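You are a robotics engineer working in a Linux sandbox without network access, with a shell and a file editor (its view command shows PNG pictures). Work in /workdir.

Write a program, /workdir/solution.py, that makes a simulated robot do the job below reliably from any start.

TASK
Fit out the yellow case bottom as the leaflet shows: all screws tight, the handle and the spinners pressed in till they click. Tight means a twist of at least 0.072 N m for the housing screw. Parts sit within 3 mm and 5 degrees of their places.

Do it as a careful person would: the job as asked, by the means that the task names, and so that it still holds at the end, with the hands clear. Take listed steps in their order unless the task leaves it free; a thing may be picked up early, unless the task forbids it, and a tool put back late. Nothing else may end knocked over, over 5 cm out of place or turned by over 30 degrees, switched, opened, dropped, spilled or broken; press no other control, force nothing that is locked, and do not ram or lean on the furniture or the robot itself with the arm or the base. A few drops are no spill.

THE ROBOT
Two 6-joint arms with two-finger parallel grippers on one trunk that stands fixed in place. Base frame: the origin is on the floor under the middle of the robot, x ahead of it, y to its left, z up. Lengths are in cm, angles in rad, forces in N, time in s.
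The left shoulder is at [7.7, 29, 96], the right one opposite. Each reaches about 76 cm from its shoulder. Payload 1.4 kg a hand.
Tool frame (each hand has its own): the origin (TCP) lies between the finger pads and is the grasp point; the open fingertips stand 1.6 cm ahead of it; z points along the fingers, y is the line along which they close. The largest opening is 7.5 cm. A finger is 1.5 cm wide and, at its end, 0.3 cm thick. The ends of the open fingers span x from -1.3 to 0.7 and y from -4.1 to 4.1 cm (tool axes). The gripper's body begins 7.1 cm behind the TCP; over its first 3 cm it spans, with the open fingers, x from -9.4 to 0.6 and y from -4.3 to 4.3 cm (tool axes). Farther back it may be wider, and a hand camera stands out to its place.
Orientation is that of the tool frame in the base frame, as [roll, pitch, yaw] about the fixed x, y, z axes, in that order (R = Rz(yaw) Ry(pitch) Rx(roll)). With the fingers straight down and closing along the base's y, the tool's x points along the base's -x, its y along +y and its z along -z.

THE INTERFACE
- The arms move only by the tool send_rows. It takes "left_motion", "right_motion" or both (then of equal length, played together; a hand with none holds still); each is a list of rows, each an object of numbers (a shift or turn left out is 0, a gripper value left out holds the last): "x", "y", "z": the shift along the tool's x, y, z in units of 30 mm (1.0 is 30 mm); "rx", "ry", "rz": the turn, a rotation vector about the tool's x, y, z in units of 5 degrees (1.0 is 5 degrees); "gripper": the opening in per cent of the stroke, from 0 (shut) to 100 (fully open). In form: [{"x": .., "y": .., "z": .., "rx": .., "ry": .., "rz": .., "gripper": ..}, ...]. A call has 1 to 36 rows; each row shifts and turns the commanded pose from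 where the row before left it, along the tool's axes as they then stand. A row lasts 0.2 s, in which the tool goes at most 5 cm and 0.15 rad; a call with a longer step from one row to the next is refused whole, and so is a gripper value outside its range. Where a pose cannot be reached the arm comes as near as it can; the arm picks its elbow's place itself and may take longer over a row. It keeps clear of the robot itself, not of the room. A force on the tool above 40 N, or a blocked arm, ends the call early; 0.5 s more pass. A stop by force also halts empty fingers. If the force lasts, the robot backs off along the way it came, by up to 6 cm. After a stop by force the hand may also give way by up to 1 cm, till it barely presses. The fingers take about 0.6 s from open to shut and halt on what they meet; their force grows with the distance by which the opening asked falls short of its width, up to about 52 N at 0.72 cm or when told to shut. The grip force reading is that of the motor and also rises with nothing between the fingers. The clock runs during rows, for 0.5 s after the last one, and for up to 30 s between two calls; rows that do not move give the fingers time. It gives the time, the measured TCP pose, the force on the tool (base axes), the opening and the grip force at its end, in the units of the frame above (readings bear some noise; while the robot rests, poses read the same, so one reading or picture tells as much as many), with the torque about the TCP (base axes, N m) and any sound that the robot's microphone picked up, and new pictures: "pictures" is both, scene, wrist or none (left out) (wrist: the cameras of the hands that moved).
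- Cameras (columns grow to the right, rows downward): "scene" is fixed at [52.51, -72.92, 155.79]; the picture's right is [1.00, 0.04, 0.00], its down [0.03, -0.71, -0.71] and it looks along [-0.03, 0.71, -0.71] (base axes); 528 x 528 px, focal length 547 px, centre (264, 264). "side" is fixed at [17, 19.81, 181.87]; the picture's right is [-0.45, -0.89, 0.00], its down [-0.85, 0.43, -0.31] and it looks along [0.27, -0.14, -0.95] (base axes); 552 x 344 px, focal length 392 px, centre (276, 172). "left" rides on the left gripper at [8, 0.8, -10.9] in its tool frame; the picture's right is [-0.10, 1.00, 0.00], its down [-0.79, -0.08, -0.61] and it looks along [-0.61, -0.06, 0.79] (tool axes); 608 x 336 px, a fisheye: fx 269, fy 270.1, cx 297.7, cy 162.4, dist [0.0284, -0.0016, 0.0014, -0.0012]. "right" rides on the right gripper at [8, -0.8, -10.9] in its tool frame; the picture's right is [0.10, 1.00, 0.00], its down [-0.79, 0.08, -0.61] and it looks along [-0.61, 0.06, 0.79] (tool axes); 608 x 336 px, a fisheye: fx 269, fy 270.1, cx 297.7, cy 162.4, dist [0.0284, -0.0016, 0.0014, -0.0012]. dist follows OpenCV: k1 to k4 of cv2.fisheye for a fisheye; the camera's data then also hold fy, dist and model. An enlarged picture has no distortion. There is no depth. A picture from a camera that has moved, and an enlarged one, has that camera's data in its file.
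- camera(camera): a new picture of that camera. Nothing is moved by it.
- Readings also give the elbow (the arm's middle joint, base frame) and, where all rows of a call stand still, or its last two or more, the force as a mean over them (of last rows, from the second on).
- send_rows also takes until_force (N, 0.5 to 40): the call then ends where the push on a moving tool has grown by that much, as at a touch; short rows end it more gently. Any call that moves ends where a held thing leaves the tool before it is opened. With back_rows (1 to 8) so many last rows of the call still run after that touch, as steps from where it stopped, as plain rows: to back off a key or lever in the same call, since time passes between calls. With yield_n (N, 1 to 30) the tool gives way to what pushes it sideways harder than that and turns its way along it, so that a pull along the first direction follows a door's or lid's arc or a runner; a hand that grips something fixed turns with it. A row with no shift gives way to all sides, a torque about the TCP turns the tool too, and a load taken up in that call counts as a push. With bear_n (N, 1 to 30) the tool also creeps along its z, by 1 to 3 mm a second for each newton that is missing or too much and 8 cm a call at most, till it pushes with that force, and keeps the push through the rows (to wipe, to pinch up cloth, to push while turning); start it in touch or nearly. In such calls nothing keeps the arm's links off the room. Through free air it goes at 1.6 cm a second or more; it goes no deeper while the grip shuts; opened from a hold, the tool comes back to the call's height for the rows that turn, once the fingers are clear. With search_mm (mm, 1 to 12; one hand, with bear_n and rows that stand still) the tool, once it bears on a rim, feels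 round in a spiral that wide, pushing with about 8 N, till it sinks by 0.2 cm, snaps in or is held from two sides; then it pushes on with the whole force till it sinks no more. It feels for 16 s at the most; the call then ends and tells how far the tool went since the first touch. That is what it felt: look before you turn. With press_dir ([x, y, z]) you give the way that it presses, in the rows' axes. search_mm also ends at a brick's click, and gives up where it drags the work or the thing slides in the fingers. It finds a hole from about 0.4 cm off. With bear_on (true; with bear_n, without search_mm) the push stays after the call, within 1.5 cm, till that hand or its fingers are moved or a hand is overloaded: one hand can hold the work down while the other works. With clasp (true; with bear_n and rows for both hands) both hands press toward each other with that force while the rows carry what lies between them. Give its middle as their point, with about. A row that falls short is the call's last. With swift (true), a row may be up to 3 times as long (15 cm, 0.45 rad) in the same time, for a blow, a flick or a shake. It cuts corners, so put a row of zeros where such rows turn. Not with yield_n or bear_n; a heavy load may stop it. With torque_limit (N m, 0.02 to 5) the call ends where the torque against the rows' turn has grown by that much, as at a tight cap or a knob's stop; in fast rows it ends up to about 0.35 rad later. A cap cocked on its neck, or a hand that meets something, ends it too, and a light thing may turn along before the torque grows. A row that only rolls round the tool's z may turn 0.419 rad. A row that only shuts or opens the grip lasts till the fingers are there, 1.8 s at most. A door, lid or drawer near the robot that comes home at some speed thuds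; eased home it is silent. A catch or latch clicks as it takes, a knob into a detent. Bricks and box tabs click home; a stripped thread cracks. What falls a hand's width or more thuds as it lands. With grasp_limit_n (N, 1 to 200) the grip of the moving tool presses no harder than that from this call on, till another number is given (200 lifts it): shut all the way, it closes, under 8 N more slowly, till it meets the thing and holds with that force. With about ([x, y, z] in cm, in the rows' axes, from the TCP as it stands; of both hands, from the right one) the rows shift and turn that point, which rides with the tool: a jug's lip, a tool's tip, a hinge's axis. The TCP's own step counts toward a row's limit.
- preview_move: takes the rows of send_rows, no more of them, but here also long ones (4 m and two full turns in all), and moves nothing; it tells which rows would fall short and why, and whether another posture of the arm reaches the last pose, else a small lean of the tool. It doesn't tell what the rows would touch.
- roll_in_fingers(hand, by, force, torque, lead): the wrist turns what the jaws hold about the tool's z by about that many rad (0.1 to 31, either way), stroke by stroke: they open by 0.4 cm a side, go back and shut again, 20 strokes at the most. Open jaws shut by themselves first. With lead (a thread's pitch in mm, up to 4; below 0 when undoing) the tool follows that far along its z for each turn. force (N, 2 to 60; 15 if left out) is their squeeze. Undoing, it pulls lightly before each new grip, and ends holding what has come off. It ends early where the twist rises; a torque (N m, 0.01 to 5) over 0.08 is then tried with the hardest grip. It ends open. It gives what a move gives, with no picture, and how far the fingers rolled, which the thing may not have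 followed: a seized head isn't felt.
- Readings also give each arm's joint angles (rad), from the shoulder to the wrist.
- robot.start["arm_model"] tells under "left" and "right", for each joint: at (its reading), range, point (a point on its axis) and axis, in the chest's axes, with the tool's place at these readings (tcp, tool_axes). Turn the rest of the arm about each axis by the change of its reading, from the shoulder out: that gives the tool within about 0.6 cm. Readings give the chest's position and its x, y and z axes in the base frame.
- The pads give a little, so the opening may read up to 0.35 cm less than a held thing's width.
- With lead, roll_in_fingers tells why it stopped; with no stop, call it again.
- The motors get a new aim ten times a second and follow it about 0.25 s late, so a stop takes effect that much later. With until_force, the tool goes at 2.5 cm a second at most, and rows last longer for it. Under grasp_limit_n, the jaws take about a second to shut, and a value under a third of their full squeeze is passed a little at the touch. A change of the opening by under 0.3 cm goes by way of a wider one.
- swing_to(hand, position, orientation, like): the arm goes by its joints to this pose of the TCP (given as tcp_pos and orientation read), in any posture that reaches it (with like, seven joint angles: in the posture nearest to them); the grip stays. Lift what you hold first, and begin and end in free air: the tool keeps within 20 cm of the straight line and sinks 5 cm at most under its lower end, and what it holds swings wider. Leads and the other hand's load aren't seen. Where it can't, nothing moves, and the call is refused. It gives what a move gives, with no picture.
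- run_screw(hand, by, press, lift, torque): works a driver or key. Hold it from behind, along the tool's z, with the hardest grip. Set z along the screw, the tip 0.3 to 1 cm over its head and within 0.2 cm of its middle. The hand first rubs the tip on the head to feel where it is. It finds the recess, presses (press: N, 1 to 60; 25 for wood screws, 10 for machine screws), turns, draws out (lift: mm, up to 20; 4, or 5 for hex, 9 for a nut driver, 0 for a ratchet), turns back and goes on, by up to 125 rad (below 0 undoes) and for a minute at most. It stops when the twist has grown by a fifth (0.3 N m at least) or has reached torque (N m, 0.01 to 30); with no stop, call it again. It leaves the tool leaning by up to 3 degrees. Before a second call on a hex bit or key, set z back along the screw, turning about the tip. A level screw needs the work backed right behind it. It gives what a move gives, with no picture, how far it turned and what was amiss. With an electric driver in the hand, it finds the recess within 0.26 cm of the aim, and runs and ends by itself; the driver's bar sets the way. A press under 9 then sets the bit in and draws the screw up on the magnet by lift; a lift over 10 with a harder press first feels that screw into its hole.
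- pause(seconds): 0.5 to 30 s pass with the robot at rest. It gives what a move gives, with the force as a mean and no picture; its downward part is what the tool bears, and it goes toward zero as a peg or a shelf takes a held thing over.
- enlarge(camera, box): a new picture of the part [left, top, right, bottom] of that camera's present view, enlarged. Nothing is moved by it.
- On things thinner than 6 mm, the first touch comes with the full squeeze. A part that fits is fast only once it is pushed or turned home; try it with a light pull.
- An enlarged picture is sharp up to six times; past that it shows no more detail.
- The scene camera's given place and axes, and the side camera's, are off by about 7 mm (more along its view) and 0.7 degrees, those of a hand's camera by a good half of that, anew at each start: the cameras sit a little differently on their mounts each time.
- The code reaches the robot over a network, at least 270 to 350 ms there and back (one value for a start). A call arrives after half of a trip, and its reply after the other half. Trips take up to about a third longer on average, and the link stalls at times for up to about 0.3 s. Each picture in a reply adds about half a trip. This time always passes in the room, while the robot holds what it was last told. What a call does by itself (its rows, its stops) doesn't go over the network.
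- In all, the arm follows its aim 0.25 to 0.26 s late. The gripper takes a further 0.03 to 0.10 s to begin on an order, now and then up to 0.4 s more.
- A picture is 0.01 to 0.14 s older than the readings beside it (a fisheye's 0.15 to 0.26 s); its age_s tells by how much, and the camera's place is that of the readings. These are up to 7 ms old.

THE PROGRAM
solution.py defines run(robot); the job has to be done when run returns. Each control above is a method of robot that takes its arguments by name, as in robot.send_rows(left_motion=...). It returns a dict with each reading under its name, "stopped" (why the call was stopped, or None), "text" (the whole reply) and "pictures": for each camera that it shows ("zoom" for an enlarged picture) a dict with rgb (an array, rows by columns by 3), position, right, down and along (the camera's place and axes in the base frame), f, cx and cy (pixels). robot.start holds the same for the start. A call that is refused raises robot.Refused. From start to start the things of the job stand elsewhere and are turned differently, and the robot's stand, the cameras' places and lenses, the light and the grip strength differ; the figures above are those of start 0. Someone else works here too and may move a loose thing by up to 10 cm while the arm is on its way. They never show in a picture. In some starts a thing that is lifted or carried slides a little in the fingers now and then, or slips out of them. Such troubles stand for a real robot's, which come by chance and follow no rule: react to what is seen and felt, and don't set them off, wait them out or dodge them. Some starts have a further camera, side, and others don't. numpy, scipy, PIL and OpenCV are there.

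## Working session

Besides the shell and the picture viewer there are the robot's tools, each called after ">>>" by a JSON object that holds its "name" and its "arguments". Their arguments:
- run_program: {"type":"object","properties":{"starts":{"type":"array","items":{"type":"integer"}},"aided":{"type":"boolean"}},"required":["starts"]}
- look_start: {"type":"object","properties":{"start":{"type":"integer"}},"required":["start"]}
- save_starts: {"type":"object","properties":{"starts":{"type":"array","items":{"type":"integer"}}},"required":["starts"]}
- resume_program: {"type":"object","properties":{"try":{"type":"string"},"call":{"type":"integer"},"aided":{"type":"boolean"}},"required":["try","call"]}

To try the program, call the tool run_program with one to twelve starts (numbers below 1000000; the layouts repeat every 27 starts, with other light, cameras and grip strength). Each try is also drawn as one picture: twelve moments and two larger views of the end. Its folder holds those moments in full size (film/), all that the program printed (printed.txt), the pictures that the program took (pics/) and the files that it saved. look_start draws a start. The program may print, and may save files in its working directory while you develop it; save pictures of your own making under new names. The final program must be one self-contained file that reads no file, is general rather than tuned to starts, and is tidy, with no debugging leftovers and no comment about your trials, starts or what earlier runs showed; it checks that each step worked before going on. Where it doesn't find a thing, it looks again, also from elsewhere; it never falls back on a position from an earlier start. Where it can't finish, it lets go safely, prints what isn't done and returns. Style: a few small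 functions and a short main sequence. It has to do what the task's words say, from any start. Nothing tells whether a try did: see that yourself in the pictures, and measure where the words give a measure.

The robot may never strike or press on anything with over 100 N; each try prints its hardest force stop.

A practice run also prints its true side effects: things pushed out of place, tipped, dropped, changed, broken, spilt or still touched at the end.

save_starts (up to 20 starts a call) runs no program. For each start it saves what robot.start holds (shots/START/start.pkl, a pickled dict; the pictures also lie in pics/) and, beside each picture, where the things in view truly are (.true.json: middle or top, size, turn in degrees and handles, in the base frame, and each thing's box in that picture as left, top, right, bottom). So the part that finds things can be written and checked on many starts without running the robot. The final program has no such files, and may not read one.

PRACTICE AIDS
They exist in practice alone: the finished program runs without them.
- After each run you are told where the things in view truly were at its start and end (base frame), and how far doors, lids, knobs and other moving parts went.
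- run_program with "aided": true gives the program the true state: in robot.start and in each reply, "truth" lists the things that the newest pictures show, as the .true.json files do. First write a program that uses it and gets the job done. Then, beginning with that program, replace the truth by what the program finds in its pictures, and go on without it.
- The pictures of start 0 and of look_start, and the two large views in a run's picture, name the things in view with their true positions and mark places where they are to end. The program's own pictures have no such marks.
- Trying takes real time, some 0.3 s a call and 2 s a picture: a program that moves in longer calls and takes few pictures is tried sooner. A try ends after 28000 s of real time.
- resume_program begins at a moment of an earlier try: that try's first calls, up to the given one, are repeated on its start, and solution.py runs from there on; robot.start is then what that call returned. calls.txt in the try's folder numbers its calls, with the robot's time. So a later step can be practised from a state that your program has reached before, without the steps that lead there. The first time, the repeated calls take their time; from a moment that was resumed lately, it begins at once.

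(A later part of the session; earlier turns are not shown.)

```bash
cat /tmp/a.txt /tmp/b.txt; ps aux | grep t43 | head -3
```

```text
1/0 k1 0.51 0.55/0.65 0.57 t77 z0.36 | k1 0.43 0.53/0.30 0.39 t84 z1.13
1/1 k0 0.80 0.92/0.78 0.88 t0 z6.10 | k1 0.73 0.88/0.29 0.79 t50 z6.11
1/4 k0 0.78 0.91/0.62 0.73 t3 z5.23 | k1 0.53 0.63/0.44 0.59 t79 z0.57
2/0 k1 0.80 0.53/0.75 0.43 t73 z1.37 | k0 0.50 0.44/0.43 0.43 t3 z2.13
2/1 k-1 0.81 0.07/0.77 0.10 t15 z1.77 | k1 0.18 0.57/0.00 0.00 t68 z3.03
2/4 k1 0.86 0.56/0.86 0.49 t71 z1.37 | k1 0.56 0.37/0.70 0.39 t76 z1.39
2/5 k0 0.76 0.82/0.69 0.76 t0 z5.25 | k1 0.30 0.79/0.33 0.66 t65 z5.28
3/0 k0 0.73 0.79/0.62 0.80 t2 z1.10 | k1 0.32 0.55/0.29 0.48 t76 z0.59
3/1 k-1 0.78 0.09/0.77 0.12 t1 z1.68 | k1 0.35 0.49/0.07 0.41 t57 z3.63
3/4 k0 0.75 0.75/0.84 0.74 t2 z1.26 | k0 0.79 0.81/0.63 0.81 t2 z1.38
3/5 k1 0.68 0.86/0.50 0.85 t67 z1.94 | k2 0.24 0.67/0.18 0.64 t175 z0.42
5/0 k0 0.77 0.70/0.69 0.67 t2 z5.19 | k1 0.51 0.47/0.49 0.30 t81 z0.51
5/1 k-1 0.77 0.08/0.77 0.19 t25 z1.69 | k1 0.12 0.55/0.09 0.26 t69 z4.29
5/4 k0 0.77 0.70/0.70 0.73 t2 z5.86 | k1 0.65 0.51/0.54 0.58 t72 z4.37
5/5 k1 0.74 0.70/0.63 0.70 t66 z1.11 | k2 0.34 0.68/0.33 0.70 t176 z0.59
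7/0 k1 0.56 0.48/0.56 0.31 t79 z1.52 | k1 0.34 0.54/0.37 0.50 t79 z1.37
7/1 k-1 0.85 0.06/0.53 0.04 t21 z1.63 | k1 0.13 0.50/0.14 0.46 t67 z3.63
7/4 k0 0.77 0.77/0.91 0.73 t4 z6.36 | k1 0.48 0.62/0.42 0.41 t79 z0.47
7/5 k0 0.80 0.82/0.68 0.80 t0 z6.11 | k1 0.65 0.78/0.19 0.76 t62 z5.98
8/0 k0 0.77 0.69/0.80 0.69 t1 z1.25 | k1 0.40 0.47/0.35 0.40 t78 z0.48
8/1 k-1 0.79 0.11/0.58 0.29 t0 z1.46 | k2 0.16 0.54/0.06 0.42 t175 z1.76
8/4 k1 0.51 0.68/0.33 0.68 t80 z0.54 | k0 0.52 0.43/0.36 0.35 t2 z0.94
8/5 k1 0.70 0.96/0.64 0.96 t65 z1.13 | k2 0.33 0.90/0.38 0.92 t175 z0.69
10/0 k1 0.75 0.55/0.71 0.47 t79 z1.44 | k0 0.52 0.58/0.50 0.55 t3 z2.30
10/4 k1 0.43 0.73/0.74 0.72 t80 z0.49 | k1 0.36 0.50/0.30 0.61 t78 z0.51
10/5 k0 0.81 0.86/0.81 0.84 t0 z6.22 | k1 0.70 0.84/0.34 0.79 t45 z6.21
1/2 k0 0.60 0.84/0.45 0.75 t63 z2.28 | k1 0.59 0.82/0.45 0.74 t104 z1.78
1/3 k0 1.00 0.97/0.90 0.97 t0 z0.05 | k4 0.53 0.92/0.54 0.91 t163 z2.19
1/6 k1 0.72 0.90/0.51 0.15 t98 z1.39 | k0 0.64 0.85/0.51 0.14 t59 z2.01
1/7 k0 0.78 0.95/0.70 0.75 t1 z3.96 | k1 0.41 0.81/0.48 0.74 t93 z5.68
2/2 k-1 0.71 0.62/0.71 0.61 t15 z2.82 | k1 0.63 0.60/0.67 0.60 t83 z4.19
2/3 k0 0.92 0.89/0.97 0.79 t1 z0.04 | k4 0.60 0.87/0.43 0.77 t164 z2.35
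2/6 k2 0.77 0.86/0.79 0.70 t81 z2.69 | k3 0.76 0.80/0.74 0.25 t90 z2.10
2/7 k0 0.70 0.82/0.67 0.67 t1 z0.02 | k1 0.27 0.66/0.20 0.62 t97 z1.30
3/2 k2 0.69 0.77/0.62 0.36 t90 z2.40 | k2 0.57 0.76/0.57 0.31 t90 z2.33
3/3 k0 0.92 0.93/0.86 0.97 t15 z4.64 | k4 0.65 0.79/0.55 0.76 t166 z6.60
3/6 k1 0.16 0.74/0.16 0.69 t104 z3.69 | k3 0.19 0.74/0.10 0.70 t76 z1.80
3/7 k0 0.67 0.95/0.66 0.94 t1 z-0.05 | k1 0.48 0.69/0.28 0.62 t89 z1.74
5/2 k2 0.79 0.92/0.76 0.87 t51 z1.34 | k2 0.74 0.83/0.61 0.78 t80 z1.49
5/3 k0 0.84 0.94/0.82 0.88 t1 z4.15 | k4 0.68 0.84/0.45 0.65 t179 z6.33
5/6 k0 0.25 0.70/0.30 0.06 t59 z2.19 | k1 0.22 0.71/0.29 0.06 t95 z1.45
5/7 k0 0.60 0.88/0.80 0.93 t0 z-0.13 | k1 0.44 0.67/0.40 0.67 t82 z1.53
7/2 k0 0.79 0.93/0.80 0.73 t47 z1.74 | k1 0.66 0.88/0.81 0.73 t100 z2.03
7/3 k0 0.99 0.98/0.93 0.95 t1 z-0.03 | k4 0.56 0.90/0.63 0.89 t175 z2.28
7/6 k0 0.80 0.85/0.67 0.83 t50 z1.37 | k1 0.70 0.81/0.61 0.78 t103 z1.71
7/7 k0 0.43 0.73/0.19 0.72 t46 z0.30 | k1 0.42 0.42/0.33 0.36 t94 z1.08
8/2 k-1 0.73 0.62/0.57 0.58 t17 z3.09 | k2 0.12 0.64/0.11 0.53 t87 z4.10
agent     7722  0.0  0.0   4320  2640 ?        S    03:00   0:00 grep t43
```

```bash
cd /workdir; tail -n +21 /tmp/b.txt; ls -la pics
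```

```text
8/2 k-1 0.73 0.62/0.57 0.58 t17 z3.09 | k2 0.12 0.64/0.11 0.53 t87 z4.10
8/3 k0 0.74 0.95/0.79 0.85 t1 z5.19 | k4 0.50 0.87/0.52 0.67 t180 z7.36
8/6 k0 0.70 0.81/0.62 0.81 t60 z6.09 | k1 0.64 0.77/0.47 0.77 t103 z5.75
8/7 k0 0.62 0.91/0.65 0.90 t2 z0.44 | k1 0.52 0.67/0.43 0.62 t90 z1.74
10/2 k-1 0.73 0.84/0.11 0.28 t15 z3.39 | k-1 0.67 0.82/0.10 0.31 t10 z2.91
10/3 k0 1.00 0.98/0.97 0.98 t1 z-0.11 | k4 0.44 0.85/0.61 0.84 t179 z2.03
total 5464
drwxr-xr-x  2 agent agent    4096 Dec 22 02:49 .
drwxr-xr-x 11 agent agent    4096 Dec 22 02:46 ..
-rw-r--r--  1 agent agent  584090 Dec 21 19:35 drv.png
-rw-r--r--  1 agent agent  610694 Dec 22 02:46 m.png
-rw-r--r--  1 agent agent 1105884 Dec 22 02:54 m_screw.png
-rw-r--r--  1 agent agent  178287 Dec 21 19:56 pl.png
-rw-r--r--  1 agent agent 3100100 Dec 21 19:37 sv.png
```

View /workdir/pics/m_screw.png

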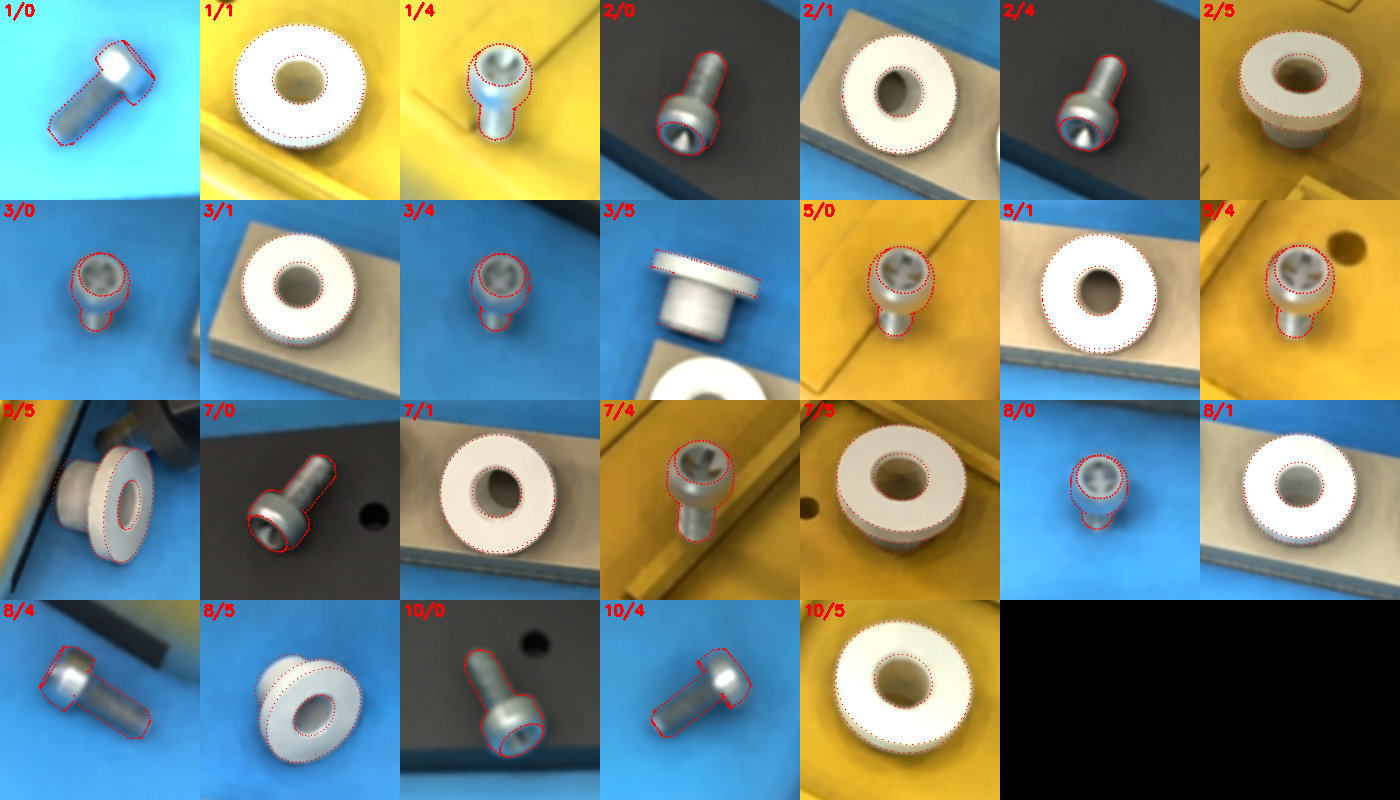

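```bash
cd /workdir; for s in 1 10; do grep -B16 "isn't between" runs/035_start$s/log.txt | cut -c1-150; done; grep -h "closed" runs/035_start*/log.txt | awk '{printf "%s ", $2}'
```

```text
DROP 5 bush
   fit040 x t=416 m=0.70 d [ 0.06 -0.22 -0.25 -0.42 -0.21 -0.72] sd [0.02 0.01 0.02] 1.3s
   fit041 BUSH t=416 m=0.71 d [-0.04 -0.    0.06  0.07 -0.21  0.03] sd [0.06 0.02 0.05] 0.1s
    glide [ 0.05  0.09 -0.25  0.03  0.15 -0.05] q2 2.16 F [ 0.7 -0.1 -0.1]
   fit042 x t=422 m=0.59 d [-0.    0.07  0.08 -0.02 -0.09  0.2 ] sd [0.02 0.01 0.01] 1.0s
   fit043 BUSH t=422 m=0.49 d [-0.02  0.01  0.04 -0.07 -0.17 -0.06] sd [0.08 0.03 0.05] 0.8s
    glide [ 0.05  0.09  0.11 -0.07  0.19 -0.19] q2 2.14 F [ 0.1 -0.1  0. ]
    glide [-0.46  0.04 -0.09  0.04  0.34 -0.21] q2 2.16 F [-0.5 -0.2 -0.7]
    glide [ 0.06 -0.   -0.27  0.03  0.28 -0.07] q2 2.14 F [ 0.5 -0.5  0.2]
    glide [ 0.02 -0.01  0.19  0.04 -0.07  0.09] q2 2.15 F [-0.1  0.3  0.4]
    lower: left 1.09 -> 0.48 F [-0.5  1.   1. ]
    lower: left 0.48 -> 0.41 F [-1.2  0.   1.3]
    lower: left 0.41 -> 0.39 F [-0.9  0.4  2.5]
    lower: left 0.39 -> 0.35 F [-2.4  0.3  5.8]
   at part [0.3  0.05 0.35 0.2  0.62 0.19]
   closed 0.8 [0.48 0.15 0.62 0.34 0.12 0.3 ] 27.0
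TROUBLE the bush isn't between the fingers
    held screw change [-0.06  0.03 -0.01  4.15  3.38  0.97] w 0.78
    lift [ 0.21  0.07  0.22  0.05 -0.46  0.14] F [ 0.1 -0.5  0.5] w 2.66
CHECKPOINT drop0 call 90 t 250.8
DROP 1 bush
   fit022 x t=255 m=0.70 d [ 0.11  0.07  0.03 -0.38 -0.39 -0.34] sd [0.02 0.01 0.01] 4.7s
   fit023 BUSH t=255 m=0.69 d [-0.03 -0.    0.03 -0.01  0.05 -0.11] sd [0.06 0.01 0.05] 0.7s
    glide [-0.28  0.03 -0.13  0.01  0.37 -0.12] q2 2.16 F [ 0.3  0.7 -0.1]
   fit024 x t=262 m=0.60 d [-0.02  0.05 -0.03 -0.1  -0.05  0.11] sd [0.02 0.01 0.01] 2.2s
   fit025 BUSH t=262 m=0.42 d [-0.01 -0.    0.02  0.01  0.13 -0.09] sd [0.07 0.01 0.05] 1.3s
    glide [ 0.01  0.04 -0.13 -0.08  0.11  0.09] q2 2.14 F [-0.5  0.3 -0.2]
    lower: left 0.77 -> 0.42 F [0.4 0.2 0.5]
    lower: left 0.42 -> 0.37 F [-0.8  0.6  2. ]
    lower: left 0.37 -> 0.32 F [-2.   0.2  5.8]
    lower: left 0.32 -> 0.31 F [-2.2 -1.3  5.3]
   at part [0.41 0.13 0.31 0.1  0.46 0.21]
   closed 0.71 [ 0.6   0.17  0.5   0.41 -0.05  0.04] 28.1
TROUBLE the bush isn't between the fingers
0.79 2.37 4.87 4.43 0.77 0.8 4.88 2.3 0.78 0.71 4.94 4.42 0.77 2.42 4.89 2.32 4.46 0.79 4.43 0.77 4.41 4.44 0.76 4.44 4.43 0.74 0.77 2.36 4.89 4.45 0.81 2.35 4.9 2.34 0.77 2.4 4.93 4.4 0.79 2.45 4.92 2.33 0.78 2.34 4.88 4.43 0.81 2.36 4.91 2.31 0.82 2.37 4.9 4.42 0.8 2.37 4.88 2.27 0.79 2.34 4.87 4.47 0.77 2.39 4.91 2.32 
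```

```bash
cd /workdir; wc -l src/*; cat src/a_head.py src/b_shapes.py
```

```text
   73 src/a_head.py
  133 src/b_shapes.py
  244 src/c_vision.py
  215 src/d_arm.py
  234 src/e_bench.py
  101 src/f_plan.py
  144 src/g_act.py
   81 src/h_screw.py
  133 src/i_job.py
 1358 total
import cv2
import numpy as np
from scipy.optimize import least_squares
from scipy.spatial import ConvexHull
from scipy.spatial.transform import Rotation

DEG = np.pi / 180
UP = np.array([0.0, 0.0, 1.0])


# ---------------------------------------------------------------- poses (4 x 4 matrices, cm)

def pose(shift=(0, 0, 0), turn=(0, 0, 0)):
    T = np.eye(4)
    T[:3, :3] = Rotation.from_rotvec(turn).as_matrix()
    T[:3, 3] = shift
    return T


def frame(axes, origin):
    return pose(origin, Rotation.from_matrix(axes).as_rotvec())


def hand(position, heading, tilt):
    """Tool pose with the fingers down, leaning forward by tilt in the direction of heading."""
    return pose(position, heading * UP) @ pose(turn=(0, np.pi - tilt, 0))


def flat(x=0.0, y=0.0, z=0.0, yaw=0.0):
    return pose((x, y, z), yaw * UP)


def inv(T):
    return np.linalg.inv(T)


def apply(T, points):
    return np.asarray(points, float) @ T[:3, :3].T + T[:3, 3]


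def yaw_of(T):
    return np.arctan2(T[1, 0], T[0, 0])


def wrap(angle):
    return (angle + np.pi) % (2 * np.pi) - np.pi


def unit(v):
    return v / (np.linalg.norm(v, axis=-1, keepdims=True) + 1e-12)


def gap(A, B):
    """Shift and turn, in base axes, that take pose A to pose B."""
    return np.r_[B[:3, 3] - A[:3, 3], Rotation.from_matrix(B[:3, :3] @ A[:3, :3].T).as_rotvec()]


def nudged(T, step):
    """Pose T shifted and turned about its own origin, in base axes."""
    out = pose(turn=step[3:]) @ T
    out[:3, 3] = T[:3, 3] + step[:3]
    return out




def raised(T, height):
    return flat(z=height) @ T


def between(A, B, count):
    """So many poses on the straight way from A to B, the last being B."""
    return np.array([nudged(A, gap(A, B) * (k + 1) / count) for k in range(count)])
# ---------------------------------------------------------------- shapes of the things

DARK, YELLOW, BLUE, LIGHT, WOOD, HUB, STEEL, BLACK = range(8)


class Shape:
    """A union of convex solids, each given as (corner points, tone), with points along its edges."""

    def __init__(self, solids, spacing=0.3):
        self.solids, self.spacing, self.hulls, rows = solids, spacing, [], []
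        self.boxes = np.array([(points.min(axis=0), points.max(axis=0)) for points, _ in solids])
        self.low, self.high = self.boxes[:, 0].min(axis=0), self.boxes[:, 1].max(axis=0)
        for points, tone in solids:
            hull = ConvexHull(points)
            middle = (hull.min_bound + hull.max_bound) / 2
            self.hulls.append((np.unique(hull.equations.round(6), axis=0), tone, middle,
                               np.linalg.norm(hull.points - middle, axis=1).max()))
            for i, k in np.argwhere(hull.neighbors > np.arange(len(hull.neighbors))[:, None]):
                n1, n2 = hull.equations[[i, hull.neighbors[i, k]], :3]
                a, b = hull.points[np.delete(hull.simplices[i], k)]
                length = np.linalg.norm(b - a)
                if n1 @ n2 < 0.9999 and length > 0.03:
                    count = int(np.ceil(length / spacing))
                    rows += [np.r_[a + (b - a) * (j + 0.5) / count, (b - a) / length, n1, n2] for j in range(count)]
        self.points, self.tangents, self.normals1, self.normals2 = np.split(np.array(rows), 4, axis=1)

    def cast(self, eye, rays):
        """Distance, tone and face normal of the first hit of each ray, all in the shape's axes."""
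        depth, tones, faces = np.full(len(rays), np.inf), np.full(len(rays), BLUE), np.zeros((len(rays), 3))
        for planes, tone, middle, radius in self.hulls:
            near = np.flatnonzero((middle - eye) @ (middle - eye) - (rays @ (middle - eye)) ** 2 < radius ** 2)
            slope = rays[near] @ planes[:, :3].T + 1e-12
            reach = -(planes[:, :3] @ eye + planes[:, 3]) / slope
            entry = np.where(slope < 0, reach, -np.inf)
            first = entry.max(axis=1)
            hit = (first > 0) & (first < np.where(slope > 0, reach, np.inf).min(axis=1)) & (first < depth[near])
            depth[near[hit]], tones[near[hit]] = first[hit], tone
            faces[near[hit]] = planes[entry[hit].argmax(axis=1), :3]
        return depth, tones, faces


def box(xs, ys, zs):
    return np.array([(x, y, z) for x in xs for y in ys for z in zs], float)


def lathe(profile, x=0.0, y=0.0, sides=20):
    """Points of a body turned about the vertical through (x, y); the profile lists (radius, z)."""
    angles = np.arange(sides) * 2 * np.pi / sides
    return np.array([(x + r * np.cos(a), y + r * np.sin(a), z) for r, z in profile for a in angles])


def disc(radius, z, x=0.0, y=0.0, sides=20):
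    return lathe([(radius, z - 0.02), (radius, z + 0.004)], x, y, sides)


def rounded(xs, ys, zs, radius):
    """Points of a box with rounded edges."""
    core = box(*[(low + radius, high - radius) for low, high in (xs, ys, zs)])
    return (core[:, None] + radius * unit(box(*[(-1, 0, 1)] * 3))).reshape(-1, 3)


def moved(solids, T):
    return [(apply(T, points), tone) for points, tone in solids]


def joined(shapes):
    """One shape out of several, each given with its pose."""
    return Shape([solid for shape, T in shapes for solid in moved(shape.solids, T)], min(shape.spacing for shape, _ in shapes))


DECK, POCKET_FLOOR, FLANGE, BLOCK, HOLE_X, BORE_X = 4.0, 4.8, 0.47, 2.2, -2.4, 1.45
POCKETS = [flat(end * 11.8, side * 6.2, POCKET_FLOOR, np.pi * (end < 0)) for end in (1, -1) for side in (1, -1)]


def case_solids():
    arc = np.linspace(0, np.pi / 2, 6)
    profile = [(2.0, 0.0)] + [(1.3 + 0.7 * np.cos(a), DECK - 0.7 + 0.7 * np.sin(a)) for a in arc]
    corner = np.array([(15 + r * np.cos(a), 8.5 + r * np.sin(a), z) for r, z in profile for a in arc])
    solids = [(np.concatenate([corner * signs for signs in box((-1, 1), (-1, 1), (1,))]), YELLOW),
              (box((-15, 15), (-10.505, 10.505), (0, 1.1)), DARK), (box((-17.005, 17.005), (-8.5, 8.5), (0, 1.1)), DARK)]
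    solids += [(lathe([(0.4, DECK), (0.4, 4.8), (0.3, 4.9)], x, 0, 12), DARK) for x in (-5, 5)]
    wall = [(0.45, 0), (0.45, 0.4), (0.2, 0.4), (0.06, 0.2), (0.06, 0)]
    pocket = [(box((-4.15, 4.15), (-3.25, 3.25), (DECK - POCKET_FLOOR, 0)), YELLOW), (disc(0.27, 0, HOLE_X, 0, 12), DARK)]
    for k in (-1, 1):
        pocket.append((np.array([(k * (3.7 + out), y, z) for out, z in wall for y in (-3.25, 3.25)]), YELLOW))
        pocket.append((np.array([(x, k * (2.8 + out), z) for out, z in wall for x in (-4.15, 4.15)]), YELLOW))
    return solids + [solid for T in POCKETS for solid in moved(pocket, T)]


def spinner_solids():
    def turned(profile):
        return lathe(profile, sides=28)[:, [0, 2, 1]] + (1.6, 0, 3.6)
    solids = [(lathe([(1.4, 0), (1.4, 0.7)]), DARK), (lathe([(0.45, 0), (0.45, -1.8)], sides=12), STEEL),
              (np.vstack([turned([(1, -0.55), (1, 0.55)]), box((-0.8, 0.8), (-0.55, 0.55), (0.7,))]), DARK)]
    for k in (-1, 1):
        solids += [(turned([(2.3, k * 2.15), (2.44, k * 2.09), (2.5, k * 1.95), (2.5, k * 0.85), (2.44, k * 0.71), (2.3, k * 0.65)]), DARK),
                   (turned([(1.7, k * 2.13), (1.7, k * 2.154)]), HUB), (turned([(0.5, k * 2.13), (0.5, k * 2.158)]), DARK)]
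    return solids


def finger_solids():
    """The finger on the tool's +y side, its inner face at y = 0."""
    def section(z, inner, front, back, inset=0.0):
        return [(x, y, z) for x, outer in ((0.6 - inset, front), (-0.78 - 0.72 * (1.6 - z) + inset, back)) for y in (inner, outer)]
    knee = section(-1.25, 0.1, 0.77, 0.6)
    tip = section(1.62, 0.12, 0.24, 0.24, 0.12) + section(1.5, 0.08, 0.3, 0.3) + section(0.85, 0, 0.1, 0.1)
    return [(np.array(tip + knee), DARK), (np.array(knee + section(-5.3, 0.32, 2.43, 1.9)), DARK)]


CASE, SPINNER = Shape(case_solids()), Shape(spinner_solids())
HOUSING = Shape([(box((-3.7, -0.8), (-2.8, 2.8), (0, FLANGE)), DARK), (box((-0.8, 3.7), (-2.8, 2.8), (0, BLOCK)), DARK),
                 (disc(0.84, BLOCK, BORE_X), BLACK), (disc(0.66, FLANGE, HOLE_X, 0, 16), LIGHT),
                 (disc(0.3, FLANGE + 0.004, HOLE_X, 0, 12), DARK)], 0.2)
HANDLE = Shape([(rounded((-6.2, 6.2), (-1.2, 1.2), (2.3, 3.3), 0.37), DARK)]
               + [(box(xs, (-1.2, 1.2), (0, 2.4)), DARK) for xs in ((-6.2, -3.8), (3.8, 6.2))])
SCREW = Shape([(lathe([(0.45, 0), (0.45, 0.29), (0.36, 0.47)], sides=16), STEEL),
               (lathe([(0.25, 0), (0.25, -1.02), (0.16, -1.14)], sides=12), STEEL)], 0.06)
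BUSH = Shape([(lathe([(1.3, 0), (1.3, 0.4)], sides=24), LIGHT), (lathe([(0.8, 0), (0.8, -1.2)]), LIGHT), (disc(0.56, 0.4), STEEL)], 0.15)
SCREW_RACK = Shape([(box((-7.8, 7.8), (-1.6, 1.6), (0, 1.2)), DARK)])
BUSH_RACK = Shape([(box((-7.8, 7.8), (-1.6, 1.6), (0, 1.2)), WOOD)])
SPINNER_RACK = Shape([(box((-6.2, 6.2), (-6.2, 6.2), (0, 2.2)), WOOD)])
DRIVER = Shape([(lathe(profile, sides=12)[:, [2, 0, 1]] + 1.55 * UP, tone) for profile, tone in (
    ([(0.8, -10.2), (1.45, -9.4), (1.6, -7.3)], YELLOW), ([(1.6, -7.3), (1.55, -3.5), (1.15, -1)], DARK),
    ([(1.15, -1), (1.3, 0.4), (0.9, 1.3)], YELLOW), ([(0.27, 1.3), (0.27, 10.2)], STEEL))])
SCREW_SLOTS, BUSH_SLOTS = ([flat(x, 0, z) for x in (-6, -2, 2, 6)] for z in (1.55, 1.6))
SPINNER_SLOTS = [pose((x, y, 2.25), (0, 2 * DEG, 0)) for x in (-4.5, 4.5) for y in (-4.5, 4.5)]
FINGERS = [Shape([(points * (1, k, 1), tone) for points, tone in finger_solids()], 0.15) for k in (-1, 1)]
PALM = Shape([(box((-9.4, 0.6), (-6.4, 6.4), (-12, -5.3)), DARK)], 20)


def gripper(T, width):
    """The shapes of a gripper at tool pose T, with their poses."""
    return [(finger, T @ flat(y=k * width / 2)) for k, finger in zip((-1, 1), FINGERS)] + [(PALM, T)]
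```

```bash
cd /workdir; cat src/c_vision.py
```

```text
# ---------------------------------------------------------------- seeing

class View:
    """A picture with the pose of its camera, and the other things that may hide what is looked for."""

    def __init__(self, picture, camera, others=()):
        self.camera, self.eye, self.others = camera, camera[:3, 3], list(others)
        self.focal = np.array([picture["f"], picture.get("fy", picture["f"])])
        self.dist = picture.get("dist")
        self.centre = np.array([picture["cx"], picture["cy"]]) - 0.5
        self.rgb = cv2.GaussianBlur(picture["rgb"].astype(np.float32), (0, 0), 0.7)
        self.size = np.array(self.rgb.shape[1::-1])
        self.tones = tone_maps(self.rgb)

    def project(self, points):
        v = (points - self.eye) @ self.camera[:3, :3]
        if self.dist is None:
            return self.centre + self.focal * v[..., :2] / np.maximum(v[..., 2:], 1e-3)
        side = np.linalg.norm(v[..., :2], axis=-1, keepdims=True) + 1e-9
        angle = np.arctan2(side, v[..., 2:])
        bend = np.polyval([*self.dist[::-1], 1], np.minimum(angle, 1.3) ** 2)
        return self.centre + self.focal * v[..., :2] / side * angle * bend

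    def rays(self, pixels):
        v = (pixels - self.centre) / self.focal
        if self.dist is None:
            return unit(np.c_[v, np.ones(len(v))]) @ self.camera[:3, :3].T
        angle = radius = np.linalg.norm(v, axis=1) + 1e-9
        for _ in range(4):
            angle = radius / np.polyval([*self.dist[::-1], 1], angle ** 2)
        return np.c_[v * (np.sin(angle) / radius)[:, None], np.cos(angle)] @ self.camera[:3, :3].T

    def inside(self, pixels):
        ok = np.all((pixels > 3) & (pixels < self.size - 4), axis=-1)
        return ok if self.dist is None else ok & (np.linalg.norm(pixels - self.centre, axis=-1) < 0.47 * self.size[0])

    def cast(self, things, pixels):
        """Distance, tone, face normal and number of the thing that each pixel should show."""
        rays, count = self.rays(pixels), len(pixels)
        depth, tones, faces, which = np.full(count, np.inf), np.full(count, BLUE), np.zeros((count, 3)), np.full(count, -1)
        for i, (shape, T) in enumerate(things):
            d, tone, face = shape.cast(apply(inv(T), self.eye), rays @ T[:3, :3])
            hit = d < depth
            depth[hit], tones[hit], faces[hit], which[hit] = d[hit], tone[hit], face[hit] @ T[:3, :3].T, i
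        return depth, tones, faces, which

    def share_shown(self, shape, T):
        """How much of a shape lies in the picture and in front of the other things."""
        points = apply(T, shape.points[::max(1, len(shape.points) // 150)])
        pixels = self.project(points)
        return np.mean(self.inside(pixels) & (self.cast(self.others, pixels)[0] > np.linalg.norm(points - self.eye, axis=1) - 0.3))


def camera_pose(picture):
    return frame(np.transpose([picture["right"], picture["down"], picture["along"]]), picture["position"])


def sample(image, pixels):
    rows = np.asarray(pixels, np.float32).reshape(-1, pixels.shape[-2], 2)
    values = cv2.remap(image, rows, None, cv2.INTER_LINEAR, borderMode=cv2.BORDER_REPLICATE)
    return values.reshape(pixels.shape[:-1] + image.shape[2:])


LOOKS = np.array([(1, 0, 0, 0), (0, 1, 0, 0), (0, 0, 1, 0), (0, 0, 0, 1), (0.2, 0.2, 0, 0.6), (0.3, 0, 0.1, 0.6),
                  (0.5, 0, 0, 0.5), (1, 0, 0, 0)])
LEVELS = np.array([1, 3, 3, 4, 3, 3, np.nan, 0])


def tone_maps(rgb):
    """How well each pixel agrees, from 0 to 1, with DARK, YELLOW, BLUE and LIGHT."""
    def ramp(value, low, high):
        return np.clip((value - low) / (high - low), 0, 1)
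    value = rgb.max(axis=2)
    bright = value / max(np.percentile(value[::4, ::4], 85), 90)
    warm = (rgb[..., 0] - rgb[..., 2]) / (rgb.sum(axis=2) + 40)
    dark = ramp(bright + 0.8 * np.maximum(warm, -0.5 * warm), 0.6, 0.42)
    yellow, blue = ramp(warm, 0.08, 0.2) * (1 - dark), ramp(-warm, 0.12, 0.22) * (1 - dark)
    return np.dstack([dark, yellow, blue, 1 - dark - yellow - blue]).astype(np.float32)


class Outline:
    """The edge points of a shape that a view should show, and the tones on their two sides."""

    def __init__(self, view, shape, T, limit=900):
        points = apply(T, shape.points)
        toward = view.eye - points
        face1, face2 = (np.sum(n @ T[:3, :3].T * toward, axis=1) > 0 for n in (shape.normals1, shape.normals2))
        sharp = np.sum(shape.normals1 * shape.normals2, axis=1) < 0.75
        pixels = view.project(points)
        keep = np.flatnonzero(((face1 != face2) | (face1 & sharp)) & view.inside(pixels))
        points, pixels, distance = points[keep], pixels[keep], np.linalg.norm(toward[keep], axis=1)
        across = unit(view.project(points + 0.01 * shape.tangents[keep] @ T[:3, :3].T) - pixels)[:, ::-1] * (1, -1)
        things = [(shape, T)] + view.others
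        found = view.cast(things, np.concatenate([pixels - across, pixels + across]))
        depth, tones, faces, which = (np.array(np.split(a, 2)) for a in found)
        slack = 0.05 + 5 * distance / view.focal[0]
        seen = (depth.max(axis=0) > distance - slack) & (depth.min(axis=0) > distance - 0.4 - 2 * slack)
        seen &= np.any((which == 0) & (depth < distance + slack), axis=0)
        seen &= (tones[0] != tones[1]) | (np.sum(faces[0] * faces[1], axis=1) < 0.8) | (np.ptp(np.minimum(depth, 999), axis=0) > 3 * slack)
        index = np.flatnonzero(seen)
        index = index[np.linspace(0, len(index) - 1, min(limit, len(index))).astype(int)]
        self.view, self.points, self.across, self.tones = view, shape.points[keep][index], across[index], tones[:, index]

    def motion(self, T):
        """Pixels of the points at pose T, and their rates of change with the six parts of a nudge."""
        pixels = self.view.project(apply(T, self.points))
        moved = [self.view.project(apply(nudged(T, 1e-4 * step), self.points)) for step in np.eye(6)]
        return pixels, (np.array(moved) - pixels) * 1e4

    def agreement(self, pixels, width):
        """How well the tones on both sides of the points agree with the picture, for many sets of pixels."""
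        marked = np.flatnonzero(self.tones[0] != self.tones[1])
        if not len(marked):
            return 0.0
        pixels, across = pixels[..., marked, :], self.across[marked]
        signs = (LOOKS[self.tones[1, marked]] - LOOKS[self.tones[0, marked]]) / 2
        maps = cv2.GaussianBlur(self.view.tones, (0, 0), width / 2)
        step = sample(maps, pixels + width * across) - sample(maps, pixels - width * across)
        return np.sum(step * signs, axis=(-1, -2)) / len(marked)

    def offsets(self, pixels, reach):
        """For each point, how far off the best edge of the picture lies and how clear that edge is."""
        steps = np.arange(-reach - 1.5, reach + 1.6, 0.5)
        along = self.across[:, None, ::-1] * (1, -1)
        line = pixels[:, None] + steps[:, None] * self.across[:, None]
        profile = sum(sample(self.view.rgb, line + k * along) for k in (-1, 0, 1)) / 3
        slope = profile[:, 4:] - profile[:, :-4]
        size = np.linalg.norm(slope, axis=2)
        lighter = np.nan_to_num(LEVELS[self.tones[1]] - LEVELS[self.tones[0]]) * (self.tones.min(axis=0) != BLUE)
        warmer = (1.0 * (self.tones[1] == YELLOW) - (self.tones[0] == YELLOW))
        wrong = np.where((warmer != 0)[:, None], warmer[:, None] * (slope[..., 0] - slope[..., 2]), lighter[:, None] * slope.sum(axis=2)) < 0
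        contrast = size / (np.linalg.norm(profile[:, 2:-2], axis=2) + 30)
        faint = np.any(self.tones == STEEL, axis=0) & np.any(np.isin(self.tones, (BLUE, YELLOW)), axis=0)
        typical = np.where(self.tones[0] == self.tones[1], 0.08, np.where(faint, 0.2, 0.35))[:, None]
        peak = (size[:, 1:-1] >= size[:, :-2]) & (size[:, 1:-1] > size[:, 2:]) & ~wrong[:, 1:-1]
        clear = peak * (contrast ** 2 / (contrast ** 2 + typical ** 2))[:, 1:-1]
        best = np.argmax(clear * np.exp(-0.7 * (steps[3:-3] / reach) ** 2), axis=1)
        rows = np.arange(len(best))
        before, at, after = (size[rows, best + k] for k in range(3))
        shift = np.clip(0.25 * (after - before) / np.maximum(2 * at - before - after, 1e-6), -0.25, 0.25)
        return steps[3:-3][best] + shift, clear[rows, best]


def rough_fit(outline, T, spread):
    """Search the poses within the given spread of T for the one whose tones agree best with the picture."""
    pixels, rates = outline.motion(T)
    draws = np.random.default_rng(0).standard_normal((600, 6))
    best, root = np.zeros(6), np.eye(6)
    rates = (spread.T @ rates.reshape(6, -1))
    for _ in range(7):
        trials = best + draws @ root.T
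        moves = (trials @ rates).reshape(len(trials), -1, 2)
        width = np.clip(0.35 * np.median(moves.std(axis=0)), 1.5, 10)
        score = outline.agreement(pixels + moves, width) - 0.003 * np.sum(trials ** 2, axis=1)
        elite = trials[np.argsort(-score)[:25]]
        best, root = elite.mean(axis=0), np.linalg.cholesky(1.3 * np.cov(elite.T) + 0.1 * root @ root.T)
    return nudged(T, spread @ best)


def fine_fit(outlines, T, prior, spread, reaches):
    """Pull the outlines onto the pictures' edges. Gives the pose, the share of points that match, and the covariance."""
    stiff = np.linalg.inv(spread @ spread.T)
    for reach in reaches:
        rows, offsets, clears = [], [], []
        for outline in outlines:
            pixels, rates = outline.motion(T)
            offset, clear = outline.offsets(pixels, reach)
            rows.append(np.sum(rates * outline.across, axis=2).T)
            offsets.append(offset)
            clears.append(clear)
        A, b, clear, step = np.concatenate(rows), np.concatenate(offsets), np.concatenate(clears), np.zeros(6)
        for scale in (1.0, 0.6, 0.4, 0.3):
            weight = 0.5 * clear / (1 + ((b - A @ step) / (scale * reach)) ** 2) ** 2
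            H = stiff + A.T @ (weight[:, None] * A)
            step = np.linalg.solve(H, stiff @ gap(T, prior) + A.T @ (weight * b))
        T = nudged(T, step)
    return T, np.mean((clear > 0.3) & (np.abs(b - A @ step) < 1.2)), np.linalg.inv(H)


def fit(views, shape, prior, spread, start=None, first="rough"):
    """Pose of a shape near the prior pose; spread maps six unit deviations to a nudge."""
    T = prior if start is None else start
    for stage in (first, (5, 4, 3), (2.5, 2, 2, 2)):
        outlines = [o for o in (Outline(v, shape, T, 300 if stage is first else 900) for v in views) if len(o.points) > 12]
        if not outlines:
            return prior, 0.0, spread @ spread.T
        if stage == "rough":
            T = rough_fit(outlines[0], T, spread)
        else:
            T, match, covariance = fine_fit(outlines, T, prior, spread, stage)
    return T, match, covariance


def best_fit(views, shape, prior, spread, enough=0.8, tries=6):
    """Like fit, but from further first guesses for as long as the outline matches poorly."""
    best, draws = fit(views, shape, prior, spread), np.random.default_rng(1)
    for k in range(tries):
        if best[1] < enough:
            vague = spread @ np.linalg.eigh(inv(spread) @ best[2] @ inv(spread).T)[1][:, -1]
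            start, first = [(prior, (16, 12, 9, 7)), (nudged(best[0], 0.7 * vague), (12, 9, 7)), (nudged(best[0], -0.7 * vague), (12, 9, 7)),
                            (nudged(prior, spread @ draws.standard_normal(6) * 0.7), "rough")][min(k, 3)]
            best = max(best, fit(views, shape, prior, spread, start, first), key=lambda found: found[1])
    return best


def loose(shift, turn, rise=None, lean=None):
    """Spread of a pose: level shift, turn about the vertical, and, if they differ, height and lean."""
    rise, lean = shift if rise is None else rise, turn if lean is None else lean
    return np.diag([shift, shift, rise, lean * DEG, lean * DEG, turn * DEG])


def seen_from(eye, T, shift, turn):
    """Spread of a pose that comes from the camera itself being off."""
    spread = loose(shift, turn)
    spread[:3, 3:] = turn * DEG * np.cross(np.eye(3), T[:3, 3] - eye).T
    return spread


def scan(view, shape, rest, middle, radius, count):
    """Likely poses of a shape that lies like the pose rest, but anywhere round middle and at any heading."""
    corners = apply(rest, box(*zip(shape.low, shape.high)))
    low, high = corners.min(axis=0), corners.max(axis=0)
    margin = 0.5 + 0.06 * (high - low).max()
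    grid = box(*[np.linspace(low[k] - margin, high[k] + margin, 13) for k in (0, 1)], (high[2] + 1,))
    eye = rest[:3, 3] + 1000 * UP
    depth, tones, _ = shape.cast(apply(inv(rest), eye), unit(grid - eye) @ rest[:3, :3])
    on = np.isfinite(depth)
    points = np.c_[grid[:, :2], np.where(on, eye[2] - depth, low[2])] - rest[:3, 3]
    weights = np.where(on[:, None], LOOKS[tones] / on.sum(), (1 - LOOKS[tones[on]].mean(axis=0)) / (~on).sum())
    step = margin / 1.5
    spots = box(*[np.arange(c - radius, c + radius, step) for c in middle[:2]], (rest[2, 3],))
    pixels = view.project(spots + (high[2] - rest[2, 3]) / 2 * UP)
    keep = view.inside(pixels) & (sample(view.tones, pixels[None])[0, :, BLUE] < 0.6) & (view.cast(view.others, pixels)[3] < 0)
    spots, yaws, maps = spots[keep], np.arange(0, 360, 12) * DEG, cv2.GaussianBlur(view.tones, (0, 0), 1.5)
    if not len(spots):
        return []
    scores = np.array([np.sum(sample(maps, view.project(spots[:, None] + apply(flat(yaw=yaw), points))) * weights, axis=(1, 2))
                       for yaw in yaws])
    found = []
    while len(found) < count and scores.max() > 1.2:
        k, i = np.unravel_index(scores.argmax(), scores.shape)
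        found.append(nudged(rest, np.r_[spots[i] - rest[:3, 3], yaws[k] * UP]))
        scores[np.ix_(np.abs(wrap(yaws - yaws[k])) < 0.7, np.linalg.norm(spots - spots[i], axis=1) < 3 * margin)] = 0
    return found
```

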